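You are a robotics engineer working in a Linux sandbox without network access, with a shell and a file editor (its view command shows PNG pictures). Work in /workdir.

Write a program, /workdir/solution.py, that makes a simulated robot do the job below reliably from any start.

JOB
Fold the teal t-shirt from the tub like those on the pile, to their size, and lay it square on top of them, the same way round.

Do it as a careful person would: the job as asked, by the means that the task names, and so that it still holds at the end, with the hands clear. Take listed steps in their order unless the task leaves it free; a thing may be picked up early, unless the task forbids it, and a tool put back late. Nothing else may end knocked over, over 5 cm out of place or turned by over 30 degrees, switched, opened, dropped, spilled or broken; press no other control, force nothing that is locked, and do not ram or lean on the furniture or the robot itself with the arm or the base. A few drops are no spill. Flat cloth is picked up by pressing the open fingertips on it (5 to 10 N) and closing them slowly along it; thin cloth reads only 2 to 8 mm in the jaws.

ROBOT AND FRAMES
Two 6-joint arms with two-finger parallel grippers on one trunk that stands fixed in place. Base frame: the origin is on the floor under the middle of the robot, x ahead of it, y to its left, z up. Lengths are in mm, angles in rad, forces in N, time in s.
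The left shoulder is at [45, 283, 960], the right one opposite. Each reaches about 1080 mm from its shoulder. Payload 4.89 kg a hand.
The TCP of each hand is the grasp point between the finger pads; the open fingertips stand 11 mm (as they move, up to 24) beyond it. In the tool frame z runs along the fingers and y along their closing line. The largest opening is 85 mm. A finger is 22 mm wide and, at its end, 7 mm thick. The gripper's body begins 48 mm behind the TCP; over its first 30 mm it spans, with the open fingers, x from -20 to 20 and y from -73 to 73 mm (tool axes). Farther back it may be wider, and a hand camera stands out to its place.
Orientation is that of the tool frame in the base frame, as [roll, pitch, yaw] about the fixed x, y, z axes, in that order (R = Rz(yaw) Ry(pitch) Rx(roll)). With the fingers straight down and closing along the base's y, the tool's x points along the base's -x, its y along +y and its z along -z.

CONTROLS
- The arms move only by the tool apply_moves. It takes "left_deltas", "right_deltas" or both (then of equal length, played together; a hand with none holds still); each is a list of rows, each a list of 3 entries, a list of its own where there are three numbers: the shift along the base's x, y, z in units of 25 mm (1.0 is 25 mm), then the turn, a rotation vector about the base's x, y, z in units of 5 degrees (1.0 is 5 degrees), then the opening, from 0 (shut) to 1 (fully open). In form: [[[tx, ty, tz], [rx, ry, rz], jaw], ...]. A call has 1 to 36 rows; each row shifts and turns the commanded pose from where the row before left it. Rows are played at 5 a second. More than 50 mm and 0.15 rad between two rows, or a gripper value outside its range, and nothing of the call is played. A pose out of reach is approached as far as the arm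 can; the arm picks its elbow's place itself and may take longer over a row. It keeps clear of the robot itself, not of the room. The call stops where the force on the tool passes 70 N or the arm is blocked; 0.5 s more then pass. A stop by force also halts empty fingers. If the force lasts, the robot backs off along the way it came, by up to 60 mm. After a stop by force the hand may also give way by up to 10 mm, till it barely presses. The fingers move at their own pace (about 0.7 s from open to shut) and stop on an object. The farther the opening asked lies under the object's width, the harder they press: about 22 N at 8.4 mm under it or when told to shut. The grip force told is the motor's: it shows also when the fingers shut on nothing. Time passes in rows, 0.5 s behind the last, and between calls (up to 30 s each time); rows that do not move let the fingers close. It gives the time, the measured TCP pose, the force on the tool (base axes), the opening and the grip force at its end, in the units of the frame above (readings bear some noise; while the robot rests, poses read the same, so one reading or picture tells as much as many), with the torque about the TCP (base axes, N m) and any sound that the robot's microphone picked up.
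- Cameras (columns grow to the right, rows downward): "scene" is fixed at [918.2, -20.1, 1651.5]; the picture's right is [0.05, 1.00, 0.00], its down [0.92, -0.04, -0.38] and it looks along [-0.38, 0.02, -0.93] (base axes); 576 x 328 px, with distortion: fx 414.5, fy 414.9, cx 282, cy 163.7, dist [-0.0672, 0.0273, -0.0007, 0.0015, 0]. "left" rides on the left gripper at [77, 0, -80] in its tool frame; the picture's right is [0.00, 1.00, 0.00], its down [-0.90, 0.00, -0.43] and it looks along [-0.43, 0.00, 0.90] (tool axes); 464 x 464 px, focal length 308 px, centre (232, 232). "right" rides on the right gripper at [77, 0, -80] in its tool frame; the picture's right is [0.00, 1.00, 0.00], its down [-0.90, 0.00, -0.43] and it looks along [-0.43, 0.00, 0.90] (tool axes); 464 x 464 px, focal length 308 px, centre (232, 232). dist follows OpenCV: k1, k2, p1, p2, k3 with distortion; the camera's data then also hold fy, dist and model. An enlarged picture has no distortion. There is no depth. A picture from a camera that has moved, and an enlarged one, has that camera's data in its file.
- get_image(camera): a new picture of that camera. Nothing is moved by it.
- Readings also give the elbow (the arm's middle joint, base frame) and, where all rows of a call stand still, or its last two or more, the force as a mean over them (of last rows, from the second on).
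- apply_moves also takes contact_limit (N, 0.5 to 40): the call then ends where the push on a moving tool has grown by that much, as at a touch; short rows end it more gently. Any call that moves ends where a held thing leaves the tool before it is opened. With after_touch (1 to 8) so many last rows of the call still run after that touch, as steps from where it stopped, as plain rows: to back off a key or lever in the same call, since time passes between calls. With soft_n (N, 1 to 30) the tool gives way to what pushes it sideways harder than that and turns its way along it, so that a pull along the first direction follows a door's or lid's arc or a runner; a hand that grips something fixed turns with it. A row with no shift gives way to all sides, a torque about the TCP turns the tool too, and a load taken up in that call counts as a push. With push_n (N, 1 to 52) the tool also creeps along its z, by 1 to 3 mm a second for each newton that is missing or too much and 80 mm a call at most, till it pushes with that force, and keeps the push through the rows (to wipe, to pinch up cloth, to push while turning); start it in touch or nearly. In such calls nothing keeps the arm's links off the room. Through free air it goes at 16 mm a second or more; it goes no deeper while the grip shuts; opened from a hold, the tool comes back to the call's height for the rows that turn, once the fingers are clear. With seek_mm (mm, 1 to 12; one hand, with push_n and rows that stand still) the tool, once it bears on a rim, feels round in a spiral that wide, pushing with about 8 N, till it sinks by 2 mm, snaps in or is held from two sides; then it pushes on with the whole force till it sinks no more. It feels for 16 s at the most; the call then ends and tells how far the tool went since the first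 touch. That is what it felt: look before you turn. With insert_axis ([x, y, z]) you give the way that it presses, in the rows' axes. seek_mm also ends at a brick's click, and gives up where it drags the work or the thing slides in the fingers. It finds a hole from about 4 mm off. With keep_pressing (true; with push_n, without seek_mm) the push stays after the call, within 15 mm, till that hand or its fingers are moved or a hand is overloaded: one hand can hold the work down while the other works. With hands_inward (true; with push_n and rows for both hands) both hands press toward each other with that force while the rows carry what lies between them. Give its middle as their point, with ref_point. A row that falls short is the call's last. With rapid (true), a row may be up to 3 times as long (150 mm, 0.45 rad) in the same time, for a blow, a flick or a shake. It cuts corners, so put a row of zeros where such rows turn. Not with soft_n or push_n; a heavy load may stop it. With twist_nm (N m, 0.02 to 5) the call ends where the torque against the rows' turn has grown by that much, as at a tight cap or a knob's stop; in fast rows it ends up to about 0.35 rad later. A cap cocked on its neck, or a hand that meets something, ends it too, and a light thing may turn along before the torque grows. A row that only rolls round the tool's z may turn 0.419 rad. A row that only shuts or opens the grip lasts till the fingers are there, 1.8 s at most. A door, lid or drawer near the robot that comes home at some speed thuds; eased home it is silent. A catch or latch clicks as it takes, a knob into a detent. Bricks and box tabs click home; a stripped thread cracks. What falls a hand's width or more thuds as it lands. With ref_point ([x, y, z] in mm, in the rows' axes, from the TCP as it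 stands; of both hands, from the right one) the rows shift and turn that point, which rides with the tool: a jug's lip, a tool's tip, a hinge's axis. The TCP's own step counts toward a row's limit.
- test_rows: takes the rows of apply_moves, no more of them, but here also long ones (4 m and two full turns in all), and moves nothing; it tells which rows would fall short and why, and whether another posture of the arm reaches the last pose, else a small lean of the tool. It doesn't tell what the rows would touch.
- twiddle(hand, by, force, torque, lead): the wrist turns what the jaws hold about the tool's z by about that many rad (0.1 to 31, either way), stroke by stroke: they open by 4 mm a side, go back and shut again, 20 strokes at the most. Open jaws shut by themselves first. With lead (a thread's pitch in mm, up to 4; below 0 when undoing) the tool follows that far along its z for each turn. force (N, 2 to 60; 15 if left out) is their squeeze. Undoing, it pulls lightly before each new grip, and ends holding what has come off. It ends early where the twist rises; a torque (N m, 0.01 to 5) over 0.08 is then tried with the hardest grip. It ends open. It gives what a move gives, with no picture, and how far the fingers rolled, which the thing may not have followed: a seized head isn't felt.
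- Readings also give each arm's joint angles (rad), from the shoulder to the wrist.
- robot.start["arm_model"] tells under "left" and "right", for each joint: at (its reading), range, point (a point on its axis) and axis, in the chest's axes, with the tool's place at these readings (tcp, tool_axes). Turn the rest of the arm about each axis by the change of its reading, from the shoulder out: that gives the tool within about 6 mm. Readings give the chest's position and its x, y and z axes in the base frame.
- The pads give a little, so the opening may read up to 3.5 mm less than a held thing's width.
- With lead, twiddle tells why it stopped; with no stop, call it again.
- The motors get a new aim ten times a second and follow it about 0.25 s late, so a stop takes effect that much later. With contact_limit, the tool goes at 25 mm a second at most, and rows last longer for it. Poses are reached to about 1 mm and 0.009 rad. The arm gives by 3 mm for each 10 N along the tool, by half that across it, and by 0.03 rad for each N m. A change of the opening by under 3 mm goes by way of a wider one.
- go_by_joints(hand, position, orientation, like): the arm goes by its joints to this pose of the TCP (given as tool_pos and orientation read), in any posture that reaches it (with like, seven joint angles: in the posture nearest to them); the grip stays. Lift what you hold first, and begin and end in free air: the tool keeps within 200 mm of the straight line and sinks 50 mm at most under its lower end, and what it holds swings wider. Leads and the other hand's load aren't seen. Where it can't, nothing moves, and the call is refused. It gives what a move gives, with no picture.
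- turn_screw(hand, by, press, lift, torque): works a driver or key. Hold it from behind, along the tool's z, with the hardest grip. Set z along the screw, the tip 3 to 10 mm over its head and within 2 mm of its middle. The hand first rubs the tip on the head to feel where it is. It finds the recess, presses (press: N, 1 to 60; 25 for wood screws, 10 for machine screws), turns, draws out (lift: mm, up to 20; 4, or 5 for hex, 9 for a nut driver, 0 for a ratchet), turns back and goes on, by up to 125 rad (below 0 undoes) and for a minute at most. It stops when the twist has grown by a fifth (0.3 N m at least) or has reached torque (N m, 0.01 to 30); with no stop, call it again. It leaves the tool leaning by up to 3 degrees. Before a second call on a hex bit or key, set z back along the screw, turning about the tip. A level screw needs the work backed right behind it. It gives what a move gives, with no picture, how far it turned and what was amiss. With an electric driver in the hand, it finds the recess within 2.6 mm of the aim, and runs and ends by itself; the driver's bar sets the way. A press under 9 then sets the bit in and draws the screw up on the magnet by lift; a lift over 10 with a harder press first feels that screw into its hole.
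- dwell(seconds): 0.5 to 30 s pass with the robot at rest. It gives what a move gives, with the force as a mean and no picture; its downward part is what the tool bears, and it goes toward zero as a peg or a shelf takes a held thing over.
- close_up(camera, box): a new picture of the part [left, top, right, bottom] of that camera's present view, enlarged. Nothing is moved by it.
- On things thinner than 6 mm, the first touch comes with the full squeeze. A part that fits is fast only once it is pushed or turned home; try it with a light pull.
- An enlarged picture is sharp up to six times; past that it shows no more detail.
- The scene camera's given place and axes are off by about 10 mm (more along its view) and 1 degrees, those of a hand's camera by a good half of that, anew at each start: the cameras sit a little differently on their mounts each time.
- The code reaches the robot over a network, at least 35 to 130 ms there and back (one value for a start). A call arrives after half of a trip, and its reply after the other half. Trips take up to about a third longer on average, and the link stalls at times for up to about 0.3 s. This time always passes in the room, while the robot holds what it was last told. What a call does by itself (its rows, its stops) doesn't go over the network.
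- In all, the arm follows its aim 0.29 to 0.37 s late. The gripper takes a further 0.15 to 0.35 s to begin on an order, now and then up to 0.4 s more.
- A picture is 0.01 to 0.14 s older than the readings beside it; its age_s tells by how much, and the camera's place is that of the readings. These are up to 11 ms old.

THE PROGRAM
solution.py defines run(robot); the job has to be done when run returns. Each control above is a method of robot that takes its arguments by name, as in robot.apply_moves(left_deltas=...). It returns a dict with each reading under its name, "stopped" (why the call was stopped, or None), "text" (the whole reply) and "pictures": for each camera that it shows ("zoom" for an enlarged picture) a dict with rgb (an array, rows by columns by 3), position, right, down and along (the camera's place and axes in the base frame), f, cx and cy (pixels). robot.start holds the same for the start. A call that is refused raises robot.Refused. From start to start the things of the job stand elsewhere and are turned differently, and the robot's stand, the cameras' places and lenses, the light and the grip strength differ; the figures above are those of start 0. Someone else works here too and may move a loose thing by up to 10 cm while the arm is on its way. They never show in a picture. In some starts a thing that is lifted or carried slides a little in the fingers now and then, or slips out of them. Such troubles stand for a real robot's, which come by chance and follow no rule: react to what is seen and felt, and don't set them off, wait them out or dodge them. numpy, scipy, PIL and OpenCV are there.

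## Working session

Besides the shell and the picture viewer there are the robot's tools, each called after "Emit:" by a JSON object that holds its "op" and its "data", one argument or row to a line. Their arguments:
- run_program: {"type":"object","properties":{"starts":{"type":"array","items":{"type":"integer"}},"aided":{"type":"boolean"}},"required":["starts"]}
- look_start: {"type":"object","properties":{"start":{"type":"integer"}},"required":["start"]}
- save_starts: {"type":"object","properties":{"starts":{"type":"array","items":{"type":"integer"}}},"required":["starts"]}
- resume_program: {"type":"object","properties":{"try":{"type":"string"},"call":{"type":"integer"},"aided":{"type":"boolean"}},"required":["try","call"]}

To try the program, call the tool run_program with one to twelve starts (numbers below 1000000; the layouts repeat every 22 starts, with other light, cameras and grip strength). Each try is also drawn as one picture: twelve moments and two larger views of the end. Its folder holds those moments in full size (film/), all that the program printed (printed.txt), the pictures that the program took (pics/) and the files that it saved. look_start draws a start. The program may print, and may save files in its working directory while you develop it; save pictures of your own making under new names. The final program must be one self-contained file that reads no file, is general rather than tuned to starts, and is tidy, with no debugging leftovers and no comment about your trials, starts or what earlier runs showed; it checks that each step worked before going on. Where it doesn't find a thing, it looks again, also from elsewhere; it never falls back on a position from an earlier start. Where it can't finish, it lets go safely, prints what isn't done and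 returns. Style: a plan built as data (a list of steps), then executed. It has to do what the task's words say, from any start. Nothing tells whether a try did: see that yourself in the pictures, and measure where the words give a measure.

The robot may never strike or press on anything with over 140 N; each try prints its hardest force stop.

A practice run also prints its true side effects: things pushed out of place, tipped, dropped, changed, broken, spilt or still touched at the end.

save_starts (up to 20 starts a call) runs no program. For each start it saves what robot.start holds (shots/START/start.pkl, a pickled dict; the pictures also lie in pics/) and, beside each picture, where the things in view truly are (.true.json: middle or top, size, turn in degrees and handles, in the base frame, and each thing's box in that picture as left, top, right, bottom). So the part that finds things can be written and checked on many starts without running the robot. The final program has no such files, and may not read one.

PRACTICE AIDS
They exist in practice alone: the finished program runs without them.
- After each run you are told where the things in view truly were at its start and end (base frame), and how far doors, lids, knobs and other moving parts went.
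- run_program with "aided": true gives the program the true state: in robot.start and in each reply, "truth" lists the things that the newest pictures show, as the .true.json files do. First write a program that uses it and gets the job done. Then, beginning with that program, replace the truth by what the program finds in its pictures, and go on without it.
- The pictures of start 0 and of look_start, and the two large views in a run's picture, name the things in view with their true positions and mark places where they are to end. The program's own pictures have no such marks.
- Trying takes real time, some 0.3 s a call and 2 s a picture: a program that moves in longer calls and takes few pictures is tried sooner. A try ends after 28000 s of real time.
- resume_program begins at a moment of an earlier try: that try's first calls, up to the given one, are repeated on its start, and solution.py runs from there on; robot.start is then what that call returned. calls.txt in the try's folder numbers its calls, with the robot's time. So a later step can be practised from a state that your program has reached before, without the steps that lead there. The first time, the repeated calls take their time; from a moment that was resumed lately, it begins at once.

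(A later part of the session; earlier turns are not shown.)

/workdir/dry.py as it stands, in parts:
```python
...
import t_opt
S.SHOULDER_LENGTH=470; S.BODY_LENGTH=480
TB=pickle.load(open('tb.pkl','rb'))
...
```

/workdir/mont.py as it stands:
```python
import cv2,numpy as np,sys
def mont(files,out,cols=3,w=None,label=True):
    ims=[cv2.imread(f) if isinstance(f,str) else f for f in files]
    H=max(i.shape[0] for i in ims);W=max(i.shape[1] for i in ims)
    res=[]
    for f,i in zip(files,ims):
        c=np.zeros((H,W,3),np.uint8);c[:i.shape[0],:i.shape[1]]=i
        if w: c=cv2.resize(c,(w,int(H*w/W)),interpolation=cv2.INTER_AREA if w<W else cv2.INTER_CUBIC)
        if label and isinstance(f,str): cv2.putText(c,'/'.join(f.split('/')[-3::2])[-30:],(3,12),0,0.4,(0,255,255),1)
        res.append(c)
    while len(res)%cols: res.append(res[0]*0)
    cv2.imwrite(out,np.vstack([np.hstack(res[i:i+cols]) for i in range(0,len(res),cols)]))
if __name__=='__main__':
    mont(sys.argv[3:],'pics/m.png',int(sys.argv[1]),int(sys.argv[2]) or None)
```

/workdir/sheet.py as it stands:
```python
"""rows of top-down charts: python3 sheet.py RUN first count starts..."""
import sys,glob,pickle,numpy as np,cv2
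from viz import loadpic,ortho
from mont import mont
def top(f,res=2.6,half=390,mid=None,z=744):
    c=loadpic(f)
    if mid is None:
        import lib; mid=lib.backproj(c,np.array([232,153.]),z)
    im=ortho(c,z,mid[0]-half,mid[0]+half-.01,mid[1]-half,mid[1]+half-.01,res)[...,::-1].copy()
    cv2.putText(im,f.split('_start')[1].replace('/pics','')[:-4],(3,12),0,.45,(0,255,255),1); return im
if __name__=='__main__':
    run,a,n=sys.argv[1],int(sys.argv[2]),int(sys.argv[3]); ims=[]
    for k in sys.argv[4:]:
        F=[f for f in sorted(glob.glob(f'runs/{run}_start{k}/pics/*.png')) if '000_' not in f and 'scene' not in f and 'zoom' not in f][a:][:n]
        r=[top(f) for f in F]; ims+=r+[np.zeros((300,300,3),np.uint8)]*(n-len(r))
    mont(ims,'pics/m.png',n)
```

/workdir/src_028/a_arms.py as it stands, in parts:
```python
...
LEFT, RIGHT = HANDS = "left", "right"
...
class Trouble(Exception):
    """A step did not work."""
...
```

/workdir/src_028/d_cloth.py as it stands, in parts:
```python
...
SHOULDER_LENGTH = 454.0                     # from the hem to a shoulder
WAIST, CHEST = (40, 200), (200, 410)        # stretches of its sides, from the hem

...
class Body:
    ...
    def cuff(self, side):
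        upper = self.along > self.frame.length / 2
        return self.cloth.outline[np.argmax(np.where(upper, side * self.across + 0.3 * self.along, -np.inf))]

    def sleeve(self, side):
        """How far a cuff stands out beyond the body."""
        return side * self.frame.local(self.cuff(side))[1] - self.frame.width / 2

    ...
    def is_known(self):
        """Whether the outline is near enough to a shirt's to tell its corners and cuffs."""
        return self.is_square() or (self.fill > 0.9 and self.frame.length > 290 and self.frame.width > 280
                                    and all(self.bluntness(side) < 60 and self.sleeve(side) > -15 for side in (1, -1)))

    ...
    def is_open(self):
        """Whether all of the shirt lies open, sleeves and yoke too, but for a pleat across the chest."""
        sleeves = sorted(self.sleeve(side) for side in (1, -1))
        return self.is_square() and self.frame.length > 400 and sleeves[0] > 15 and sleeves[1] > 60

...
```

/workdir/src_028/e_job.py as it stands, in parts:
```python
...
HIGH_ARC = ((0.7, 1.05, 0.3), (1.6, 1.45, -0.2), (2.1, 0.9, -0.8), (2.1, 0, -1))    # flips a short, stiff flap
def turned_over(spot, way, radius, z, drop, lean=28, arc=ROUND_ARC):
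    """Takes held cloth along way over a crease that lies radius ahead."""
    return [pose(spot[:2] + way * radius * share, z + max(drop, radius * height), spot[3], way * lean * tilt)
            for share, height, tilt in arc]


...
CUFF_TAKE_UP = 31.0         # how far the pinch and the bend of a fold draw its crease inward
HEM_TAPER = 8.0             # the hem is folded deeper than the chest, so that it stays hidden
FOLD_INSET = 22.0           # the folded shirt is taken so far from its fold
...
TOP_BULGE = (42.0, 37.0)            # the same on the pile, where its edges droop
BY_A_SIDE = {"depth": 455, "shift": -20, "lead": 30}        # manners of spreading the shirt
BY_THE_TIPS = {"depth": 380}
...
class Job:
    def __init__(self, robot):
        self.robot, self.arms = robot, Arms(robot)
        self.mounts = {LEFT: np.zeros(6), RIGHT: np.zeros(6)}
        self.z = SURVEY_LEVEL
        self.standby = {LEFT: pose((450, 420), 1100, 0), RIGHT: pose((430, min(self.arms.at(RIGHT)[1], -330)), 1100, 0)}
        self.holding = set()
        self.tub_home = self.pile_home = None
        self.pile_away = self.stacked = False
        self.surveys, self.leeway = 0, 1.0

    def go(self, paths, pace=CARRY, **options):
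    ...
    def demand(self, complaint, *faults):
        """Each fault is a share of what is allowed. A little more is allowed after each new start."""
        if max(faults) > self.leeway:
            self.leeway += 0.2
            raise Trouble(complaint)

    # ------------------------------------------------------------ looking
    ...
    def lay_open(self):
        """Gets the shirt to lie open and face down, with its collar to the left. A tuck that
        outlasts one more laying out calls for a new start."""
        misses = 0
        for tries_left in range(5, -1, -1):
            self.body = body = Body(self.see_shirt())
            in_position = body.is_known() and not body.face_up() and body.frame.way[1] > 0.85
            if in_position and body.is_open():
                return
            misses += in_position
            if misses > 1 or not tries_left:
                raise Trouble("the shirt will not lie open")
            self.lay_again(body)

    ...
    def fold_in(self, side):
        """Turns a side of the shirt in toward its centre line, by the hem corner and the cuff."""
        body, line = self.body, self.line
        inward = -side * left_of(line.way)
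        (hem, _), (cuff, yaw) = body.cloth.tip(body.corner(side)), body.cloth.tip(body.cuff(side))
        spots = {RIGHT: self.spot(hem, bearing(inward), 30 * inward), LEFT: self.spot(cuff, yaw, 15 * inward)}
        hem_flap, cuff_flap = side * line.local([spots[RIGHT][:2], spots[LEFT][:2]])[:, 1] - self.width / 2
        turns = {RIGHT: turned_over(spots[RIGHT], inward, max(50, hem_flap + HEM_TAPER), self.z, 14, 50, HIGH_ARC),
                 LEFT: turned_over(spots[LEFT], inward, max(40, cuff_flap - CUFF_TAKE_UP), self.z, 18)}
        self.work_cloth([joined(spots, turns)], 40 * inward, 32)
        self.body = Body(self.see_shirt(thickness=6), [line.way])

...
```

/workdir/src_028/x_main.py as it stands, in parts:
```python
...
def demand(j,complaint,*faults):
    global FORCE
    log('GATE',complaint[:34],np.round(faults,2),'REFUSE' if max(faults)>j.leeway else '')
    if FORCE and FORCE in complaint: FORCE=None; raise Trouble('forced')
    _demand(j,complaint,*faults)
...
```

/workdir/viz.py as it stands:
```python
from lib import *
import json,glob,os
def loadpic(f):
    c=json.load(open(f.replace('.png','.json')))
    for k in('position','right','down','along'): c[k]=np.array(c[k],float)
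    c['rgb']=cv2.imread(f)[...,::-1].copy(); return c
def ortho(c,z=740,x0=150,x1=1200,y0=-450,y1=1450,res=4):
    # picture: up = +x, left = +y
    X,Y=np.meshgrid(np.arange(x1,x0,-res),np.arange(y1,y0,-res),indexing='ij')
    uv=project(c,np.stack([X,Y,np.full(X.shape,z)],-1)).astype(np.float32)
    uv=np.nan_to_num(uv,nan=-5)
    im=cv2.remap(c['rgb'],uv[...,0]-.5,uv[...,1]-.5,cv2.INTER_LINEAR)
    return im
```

View /workdir/pics/m.png

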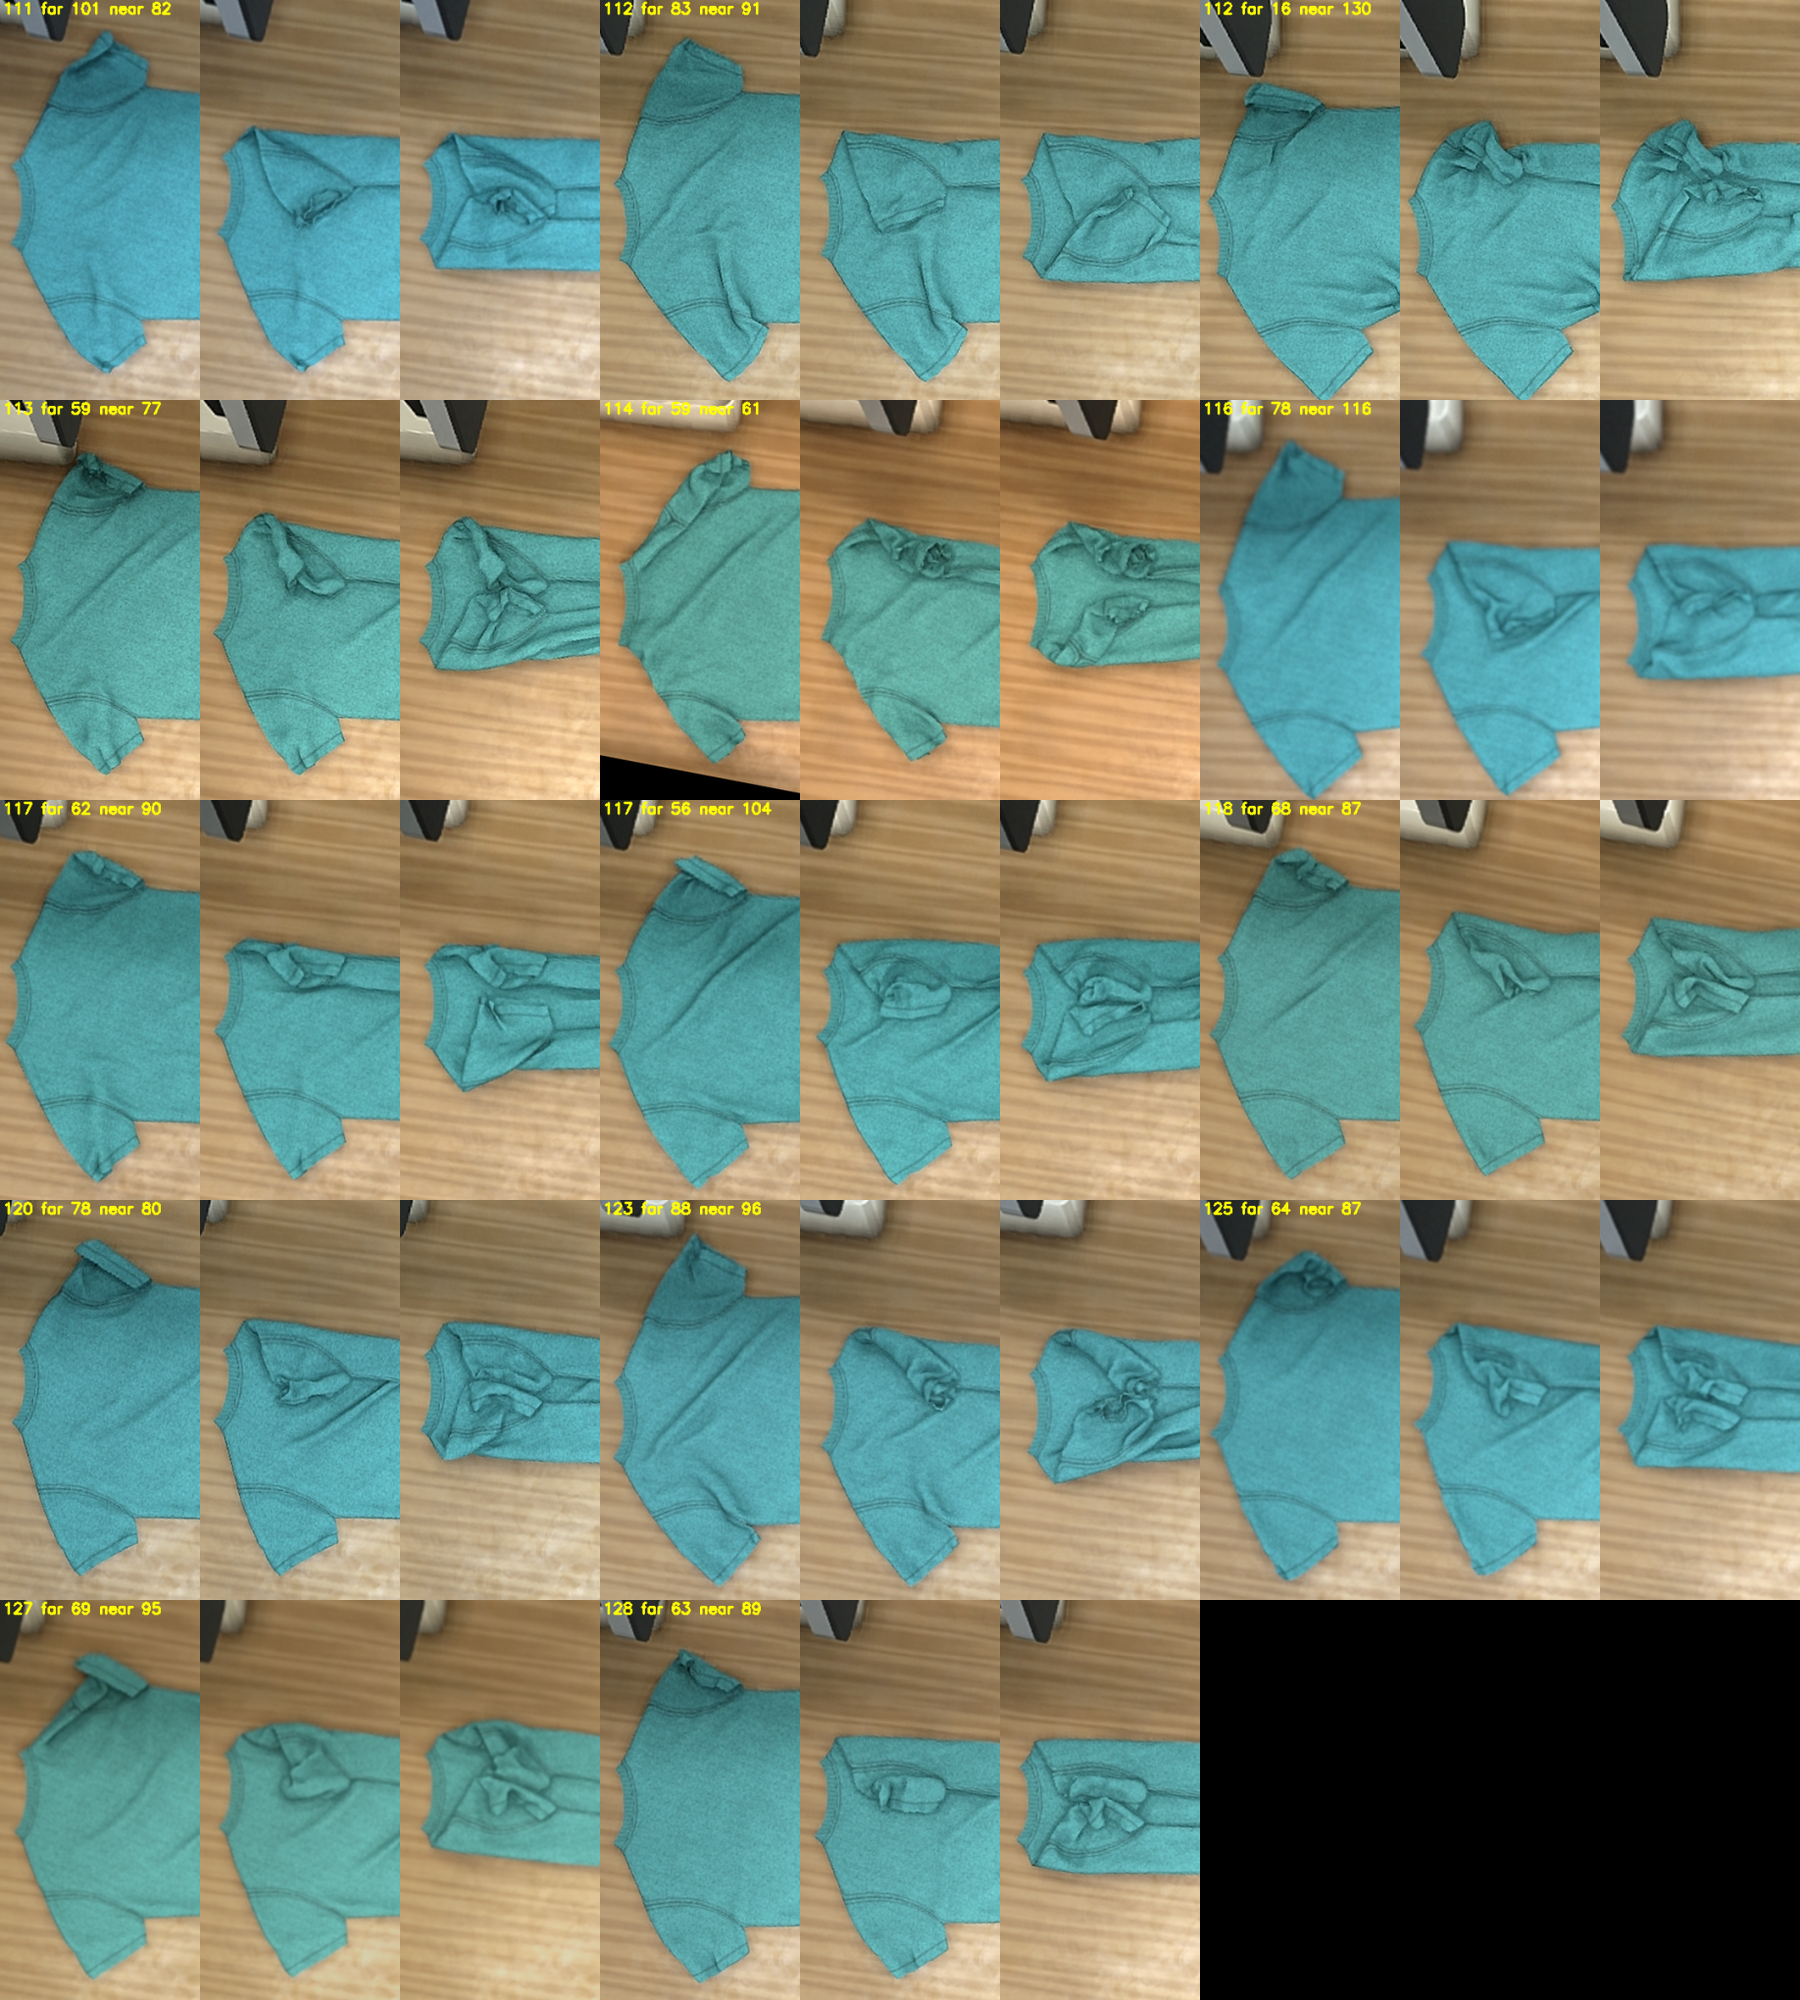

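```bash
cd /workdir; python3 sheet.py 028 19 16 127; python3 - <<'E'
import cv2,numpy as np
im=cv2.imread('/workdir/pics/m.png'); t=[im[:300,i*300:(i+1)*300] for i in range(16)]+[np.zeros((300,300,3),np.uint8)]*2
cv2.imwrite('/workdir/pics/m.png',np.vstack([np.hstack(t[i*6:(i+1)*6]) for i in range(3)]))
E
```

```text
(no output)
```

View /workdir/pics/m.png

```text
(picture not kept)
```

```bash
cd /workdir; diff -r src src_028 && echo "src unchanged since 028"; python3 - <<'E'
def sub(path,old,new):
    s=open(path).read(); assert s.count(old)==1,(path,old,s.count(old)); open(path,'w').write(s.replace(old,new))
d='src/d_cloth.py'; e='src/e_job.py'; f='src/f_plan.py'; x='src/x_main.py'
sub(d,'''WAIST, CHEST =''','''SLEEVE_REACH = 88.0                         # how far a cuff stands out beyond the body
WAIST, CHEST =''')
sub(d,'sleeves[0] > 15 and sleeves[1] > 60','sleeves[0] > 30 and sleeves[1] > 60')
sub(e,'''HEM_TAPER = 8.0 ''','''CUFF_SLANT = 0.1            # a cuff is carried a little toward the hem, to take the shoulder along
HEM_TAPER = 8.0 ''')
sub(e,'''BY_A_SIDE = {''','''STRICT_TIME = 620.0         # s for which these limits hold as they stand
BY_A_SIDE = {''')
sub(e,'''        self.surveys, self.leeway = 0, 1.0
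''','''        self.surveys = 0
''')
sub(e,'''        """Each fault is a share of what is allowed. A little more is allowed after each new start."""
        if max(faults) > self.leeway:
            self.leeway += 0.2
            raise Trouble(complaint)
''','''        """Each fault is a share of what is allowed. A little more is allowed as time runs short."""
        if max(faults) > 1 + max(0, self.arms.now["t"] - STRICT_TIME) / 1000:
            raise Trouble(complaint)
''')
sub(e,'''        outlasts one more laying out calls for a new start."""
        misses = 0
''','''        outlasts one more laying out, or a tangle that outlasts three, calls for a new start."""
        misses = guesses = 0
''')
sub(e,'''            misses += in_position
            if misses > 1 or not tries_left:
''','''            misses, guesses = misses + in_position, guesses + (not body.is_known())
            if misses > 1 or guesses > 3 or not tries_left:
''')
sub(e,'''        """Turns a side of the shirt in toward its centre line, by the hem corner and the cuff."""
''','''        """Turns a side of the shirt in toward its centre line, by the hem corner and the cuff.
        A sleeve that has rolled back is longer than it looks."""
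''')
sub(e,'''        turns = {RIGHT: turned_over(spots[RIGHT], inward, max(50, hem_flap + HEM_TAPER), self.z, 14, 50, HIGH_ARC),
                 LEFT: turned_over(spots[LEFT], inward, max(40, cuff_flap - CUFF_TAKE_UP), self.z, 18)}
''','''        cuff_flap += max(0, SLEEVE_REACH - body.sleeve(side)) / 2
        turns = {RIGHT: turned_over(spots[RIGHT], inward, max(50, hem_flap + HEM_TAPER), self.z, 14, 50, HIGH_ARC),
                 LEFT: turned_over(spots[LEFT], inward - CUFF_SLANT * line.way, max(40, cuff_flap - CUFF_TAKE_UP), self.z, 18)}
''')
sub(x,"'REFUSE' if max(faults)>j.leeway else ''","'REFUSE' if max(faults)>1 else ''")
E
./mk.sh a_arms.py b_sight.py c_table.py d_cloth.py e_job.py f_plan.py dev.py x_main.py; sed -i 's/S.SHOULDER_LENGTH=470/S.SHOULDER_LENGTH=464/' dry.py; python3 dry.py 0 7 9 19 2>&1 | tail -20; ./mk.sh a_arms.py b_sight.py c_table.py d_cloth.py e_job.py f_plan.py; diff solution.py sol_028.py
```

```text
src unchanged since 028
0 call 12 feel the table ['feel_table', 'carry_out'] {('left', 'low')} [535. 380. 751.] [ 430. -355. 1103.]
0 PRINT The shirt lies folded on the pile.
0 t 278.6 pics 28 cpu 5
7 call 12 feel the table ['feel_table', 'carry_out'] {('left', 'low')} [625. 630. 751.] [ 430. -105. 1102.]
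7 PRINT The shirt lies folded on the pile.
7 t 279.3 pics 28 cpu 5
9 call 12 feel the table ['feel_table', 'carry_out'] {('left', 'low')} [625. 545. 751.] [ 430. -205. 1107.]
9 PRINT The shirt lies folded on the pile.
9 t 273.9 pics 28 cpu 5
19 call 12 feel the table ['feel_table', 'carry_out'] {('left', 'low')} [535. 180. 751.] [ 430. -555. 1113.]
19 call 65 fold the far s ['work_cloth', 'fold_in'] {('table', 12)} [542.  83. 779.] [ 555. -216.  771.]
19 call 66 fold the far s ['let_go', 'work_cloth', 'fold_in'] {('table', 12)} [502.  80. 895.] [ 515. -220.  887.]
19 PRINT The shirt lies folded on the pile.
19 t 278.4 pics 28 cpu 5
527d526
< SLEEVE_REACH = 88.0                         # how far a cuff stands out beyond the body
648c647
<         return self.is_square() and self.frame.length > 400 and sleeves[0] > 30 and sleeves[1] > 60
---
>         return self.is_square() and self.frame.length > 400 and sleeves[0] > 15 and sleeves[1] > 60
731d729
< CUFF_SLANT = 0.1            # a cuff is carried a little toward the hem, to take the shoulder along
738d735
< STRICT_TIME = 620.0         # s for which these limits hold as they stand
753c750
<         self.surveys = 0
---
>         self.surveys, self.leeway = 0, 1.0
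765,766c762,764
<         """Each fault is a share of what is allowed. A little more is allowed as time runs short."""
<         if max(faults) > 1 + max(0, self.arms.now["t"] - STRICT_TIME) / 1000:
---
>         """Each fault is a share of what is allowed. A little more is allowed after each new start."""
>         if max(faults) > self.leeway:
>             self.leeway += 0.2
1131,1132c1129,1130
<         outlasts one more laying out, or a tangle that outlasts three, calls for a new start."""
<         misses = guesses = 0
---
>         outlasts one more laying out calls for a new start."""
>         misses = 0
1138,1139c1136,1137
<             misses, guesses = misses + in_position, guesses + (not body.is_known())
<             if misses > 1 or guesses > 3 or not tries_left:
---
>             misses += in_position
>             if misses > 1 or not tries_left:
1170,1171c1168
<         """Turns a side of the shirt in toward its centre line, by the hem corner and the cuff.
<         A sleeve that has rolled back is longer than it looks."""
---
>         """Turns a side of the shirt in toward its centre line, by the hem corner and the cuff."""
1177d1173
<         cuff_flap += max(0, SLEEVE_REACH - body.sleeve(side)) / 2
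1179c1175
<                  LEFT: turned_over(spots[LEFT], inward - CUFF_SLANT * line.way, max(40, cuff_flap - CUFF_TAKE_UP), self.z, 18)}
---
>                  LEFT: turned_over(spots[LEFT], inward, max(40, cuff_flap - CUFF_TAKE_UP), self.z, 18)}
```

```bash
cd /workdir; cp -r src src_029; cp solution.py sol_029.py; python3 -c "import solution"
```

```text
(no output)
```

Emit:
{"op": "run_program", "data": {
  "starts": [110,115,119,121,122,124,126,129,130,131,134,139],
  "aided": false
}}

```text
start 110: the program ran to its end; ended at 355 s after 143 calls; force stops 0; side effects: none; picture: runs/029_start110/film.png
truly, at the start (base frame, mm): teal t-shirt middle [806.0, 35.0, 777.0], its own corners (two of the hem, then the upper outer ends) [[820.0, -47.0, 742.0], [780.0, 31.0, 741.0], [896.0, 85.0, 741.0], [750.0, -40.0, 742.0]], the middle of its top edge [847.0, 134.0, 742.0], 16% lying open; washing tub middle [479.0, 142.0, 775.0], turned 24.0 degrees
truly, at the end (base frame, mm): teal t-shirt middle [469.0, 820.0, 797.0], its own corners (two of the hem, then the upper outer ends) [[546.0, 876.0, 789.0], [551.0, 769.0, 790.0], [484.0, 780.0, 806.0], [529.0, 817.0, 809.0]], the middle of its top edge [598.0, 803.0, 775.0], 27% lying open
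The shirt lies folded on the pile.

start 115: the program ran to its end; ended at 329 s after 134 calls; force stops 0; side effects: none; picture: runs/029_start115/film.png
truly, at the start (base frame, mm): teal t-shirt middle [775.0, 190.0, 777.0], its own corners (two of the hem, then the upper outer ends) [[735.0, 118.0, 742.0], [753.0, 204.0, 741.0], [877.0, 173.0, 741.0], [684.0, 167.0, 742.0]], the middle of its top edge [869.0, 242.0, 742.0], 16% lying open; washing tub middle [487.0, 320.0, 775.0], turned 17.0 degrees
truly, at the end (base frame, mm): teal t-shirt middle [504.0, 960.0, 799.0], its own corners (two of the hem, then the upper outer ends) [[627.0, 1027.0, 783.0], [601.0, 897.0, 786.0], [553.0, 916.0, 809.0], [522.0, 991.0, 789.0]], the middle of its top edge [618.0, 947.0, 783.0], 25% lying open
The shirt lies folded on the pile.

start 119: the program ran to its end; ended at 331 s after 134 calls; force stops 0; side effects: none; picture: runs/029_start119/film.png
truly, at the start (base frame, mm): teal t-shirt middle [869.0, 190.0, 777.0], its own corners (two of the hem, then the upper outer ends) [[890.0, 110.0, 741.0], [843.0, 184.0, 741.0], [954.0, 248.0, 741.0], [819.0, 110.0, 742.0]], the middle of its top edge [901.0, 292.0, 742.0], 16% lying open; washing tub middle [590.0, 314.0, 775.0], turned 17.0 degrees
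truly, at the end (base frame, mm): 
The shirt lies folded on the pile.

start 121: the program ran to its end; ended at 341 s after 138 calls; force stops 0; side effects: none; picture: runs/029_start121/film.png
truly, at the start (base frame, mm): teal t-shirt middle [757.0, 133.0, 777.0], its own corners (two of the hem, then the upper outer ends) [[727.0, 55.0, 742.0], [733.0, 143.0, 741.0], [860.0, 128.0, 741.0], [670.0, 97.0, 742.0]], the middle of its top edge [843.0, 196.0, 743.0], 16% lying open; washing tub middle [479.0, 198.0, 775.0], turned 17.0 degrees
truly, at the end (base frame, mm): teal t-shirt middle [446.0, 855.0, 797.0], its own corners (two of the hem, then the upper outer ends) [[476.0, 971.0, 783.0], [525.0, 854.0, 792.0], [493.0, 839.0, 812.0], [470.0, 896.0, 794.0]], the middle of its top edge [576.0, 878.0, 769.0], 27% lying open
The shirt lies folded on the pile.

start 122: the program ran to its end; ended at 331 s after 134 calls; force stops 0; side effects: none; picture: runs/029_start122/film.png
truly, at the start (base frame, mm): teal t-shirt middle [703.0, 311.0, 777.0], its own corners (two of the hem, then the upper outer ends) [[693.0, 228.0, 741.0], [677.0, 314.0, 741.0], [803.0, 333.0, 741.0], [628.0, 254.0, 742.0]], the middle of its top edge [770.0, 394.0, 742.0], 16% lying open; washing tub middle [486.0, 401.0, 775.0], turned 0.0 degrees
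truly, at the end (base frame, mm): 
The shirt lies folded on the pile.

start 124: the program ran to its end; ended at 355 s after 143 calls; force stops 0; side effects: none; picture: runs/029_start124/film.png
truly, at the start (base frame, mm): teal t-shirt middle [787.0, 100.0, 777.0], its own corners (two of the hem, then the upper outer ends) [[796.0, 17.0, 742.0], [761.0, 98.0, 741.0], [880.0, 144.0, 741.0], [726.0, 28.0, 742.0]], the middle of its top edge [834.0, 196.0, 742.0], 16% lying open; washing tub middle [420.0, 151.0, 775.0], turned 11.0 degrees
truly, at the end (base frame, mm): teal t-shirt middle [492.0, 848.0, 798.0], its own corners (two of the hem, then the upper outer ends) [[563.0, 960.0, 783.0], [566.0, 802.0, 785.0], [541.0, 821.0, 813.0], [540.0, 875.0, 812.0]], the middle of its top edge [611.0, 885.0, 774.0], 28% lying open
The shirt lies folded on the pile.

start 126: the program ran to its end; ended at 368 s after 152 calls; force stops 0; side effects: none; picture: runs/029_start126/film.png
truly, at the start (base frame, mm): teal t-shirt middle [818.0, 123.0, 777.0], its own corners (two of the hem, then the upper outer ends) [[798.0, 42.0, 741.0], [793.0, 130.0, 741.0], [921.0, 131.0, 741.0], [736.0, 77.0, 742.0]], the middle of its top edge [896.0, 196.0, 743.0], 16% lying open; washing tub middle [520.0, 146.0, 775.0], turned 17.0 degrees
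truly, at the end (base frame, mm): teal t-shirt middle [451.0, 843.0, 798.0], its own corners (two of the hem, then the upper outer ends) [[542.0, 900.0, 787.0], [552.0, 820.0, 783.0], [460.0, 888.0, 802.0], [491.0, 824.0, 812.0]], the middle of its top edge [573.0, 860.0, 774.0], 27% lying open; folded red t-shirt middle [449.0, 844.0, 771.0], turned -78.0 degrees
The shirt lies folded on the pile.

start 129: the program ran to its end; ended at 690 s after 266 calls; force stops 0; side effects: none; picture: runs/029_start129/film.png
truly, at the start (base frame, mm): teal t-shirt middle [737.0, -187.0, 777.0], its own corners (two of the hem, then the upper outer ends) [[734.0, -270.0, 741.0], [711.0, -186.0, 741.0], [835.0, -156.0, 741.0], [667.0, -250.0, 742.0]], the middle of its top edge [796.0, -99.0, 742.0], 16% lying open; washing tub middle [375.0, -73.0, 775.0], turned -36.0 degrees
truly, at the end (base frame, mm): teal t-shirt middle [375.0, 693.0, 797.0], its own corners (two of the hem, then the upper outer ends) [[496.0, 782.0, 796.0], [463.0, 636.0, 799.0], [402.0, 676.0, 796.0], [373.0, 756.0, 788.0]], the middle of its top edge [488.0, 647.0, 784.0], 28% lying open
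Could not smooth the shirt: the shirt does not lie flat
Could not lay the shirt out face down: the shirt will not lie open
The shirt lies folded on the pile.

start 130: the program ran to its end; ended at 561 s after 205 calls; force stops 0; side effects: none; picture: runs/029_start130/film.png
truly, at the start (base frame, mm): teal t-shirt middle [784.0, -93.0, 777.0], its own corners (two of the hem, then the upper outer ends) [[779.0, -176.0, 741.0], [757.0, -91.0, 741.0], [882.0, -64.0, 741.0], [712.0, -154.0, 742.0]], the middle of its top edge [845.0, -6.0, 742.0], 16% lying open; washing tub middle [423.0, 6.0, 775.0], turned -19.0 degrees
truly, at the end (base frame, mm): 
Could not lay the shirt out face down: the shirt will not lie open
The shirt lies folded on the pile.

start 131: the program ran to its end; ended at 354 s after 143 calls; force stops 0; side effects: none; picture: runs/029_start131/film.png
truly, at the start (base frame, mm): teal t-shirt middle [832.0, 106.0, 777.0], its own corners (two of the hem, then the upper outer ends) [[850.0, 25.0, 742.0], [806.0, 101.0, 741.0], [919.0, 160.0, 741.0], [780.0, 28.0, 742.0]], the middle of its top edge [867.0, 206.0, 742.0], 16% lying open; washing tub middle [575.0, 216.0, 775.0], turned -10.0 degrees
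truly, at the end (base frame, mm): 
The shirt lies folded on the pile.

start 134: the program ran to its end; ended at 352 s after 153 calls; force stops 1, the hardest at 70 N; side effects: none; picture: runs/029_start134/film.png
truly, at the start (base frame, mm): teal t-shirt middle [765.0, -29.0, 777.0], its own corners (two of the hem, then the upper outer ends) [[775.0, -111.0, 742.0], [739.0, -31.0, 741.0], [857.0, 16.0, 741.0], [705.0, -102.0, 742.0]], the middle of its top edge [810.0, 68.0, 742.0], 16% lying open; washing tub middle [480.0, 41.0, 775.0], turned 8.0 degrees
truly, at the end (base frame, mm): 
The shirt lies folded on the pile.

start 139: the program ran to its end; ended at 358 s after 134 calls; force stops 0; side effects: none; picture: runs/029_start139/film.png
truly, at the start (base frame, mm): teal t-shirt middle [866.0, 281.0, 777.0], its own corners (two of the hem, then the upper outer ends) [[836.0, 204.0, 742.0], [842.0, 291.0, 741.0], [969.0, 276.0, 741.0], [779.0, 245.0, 742.0]], the middle of its top edge [953.0, 343.0, 742.0], 16% lying open; washing tub middle [527.0, 326.0, 775.0], turned -27.0 degrees
truly, at the end (base frame, mm): 
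The shirt lies folded on the pile.
```

```bash
cd /workdir; python3 judge.py 029 110 115 119 121 122 124 126 129 130 131 134 139; cat runs/029_start134/printed.txt; grep -v 'apply_moves$\|get_image$' runs/029_start134/calls.txt | head
```

```text
110 pile 229x203 top 237x204 extent 247x224 minrect 247x224 fill 0.88 out 18 on pile [ 0. -2.] from home [ 1. -4.] turn -1.1 print [-30.  -6.] red 6cm2
115 pile 229x204 top 230x198 extent 248x204 minrect 248x204 fill 0.91 out 12 on pile [-0.  1.] from home [-5.  8.] turn 3.4 print [-41.   2.] red 3cm2
119 pile 228x203 top 226x202 extent 239x209 minrect 239x209 fill 0.92 out 10 on pile [-0. 12.] from home [-11.  18.] turn 7.9 print [-44.  14.] red 17cm2
121 pile 231x204 top 238x199 extent 252x215 minrect 252x215 fill 0.88 out 12 on pile [-0. -0.] from home [-5.  1.] turn -0.4 print [-25. -21.] red 1cm2
122 pile 228x204 top 230x209 extent 244x218 minrect 244x218 fill 0.90 out 9 on pile [0. 4.] from home [-2. 12.] turn -0.7 print [-40.   1.] red 4cm2
124 pile 229x204 top 235x215 extent 253x228 minrect 252x228 fill 0.88 out 10 on pile [0. 0.] from home [-11.   9.] turn 4.3 print [-32. -10.] red 0cm2
126 pile 229x204 top 232x208 extent 243x214 minrect 243x214 fill 0.93 out 8 on pile [-0.  0.] from home [-7.  7.] turn 3.7 print [-38.  -5.] red 0cm2
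129 pile 227x203 top 229x215 extent 240x234 minrect 238x235 fill 0.90 out 13 on pile [0. 0.] from home [-5. 12.] turn 4.9 print [-37. -13.] red 0cm2
130 pile 228x203 top 234x210 extent 249x229 minrect 249x229 fill 0.87 out 13 on pile [0. 0.] from home [-2.  2.] turn 0.6 print [-38.  27.] red 0cm2
131 pile 228x203 top 233x201 extent 251x213 minrect 250x212 fill 0.89 out 13 on pile [ 1. 10.] from home [-9. 17.] turn 5.8 print [-32.  15.] red 11cm2
134 pile 228x204 top 235x214 extent 248x225 minrect 246x228 fill 0.89 out 11 on pile [-1. -0.] from home [-8.  7.] turn 3.0 print [-49.  14.] red 1cm2
139 pile 226x202 top 222x200 extent 234x217 minrect 236x216 fill 0.89 out 14 on pile [0. 1.] from home [-10.   6.] turn 3.8 print [-38.   6.] red 2cm2
The shirt lies folded on the pile.
```

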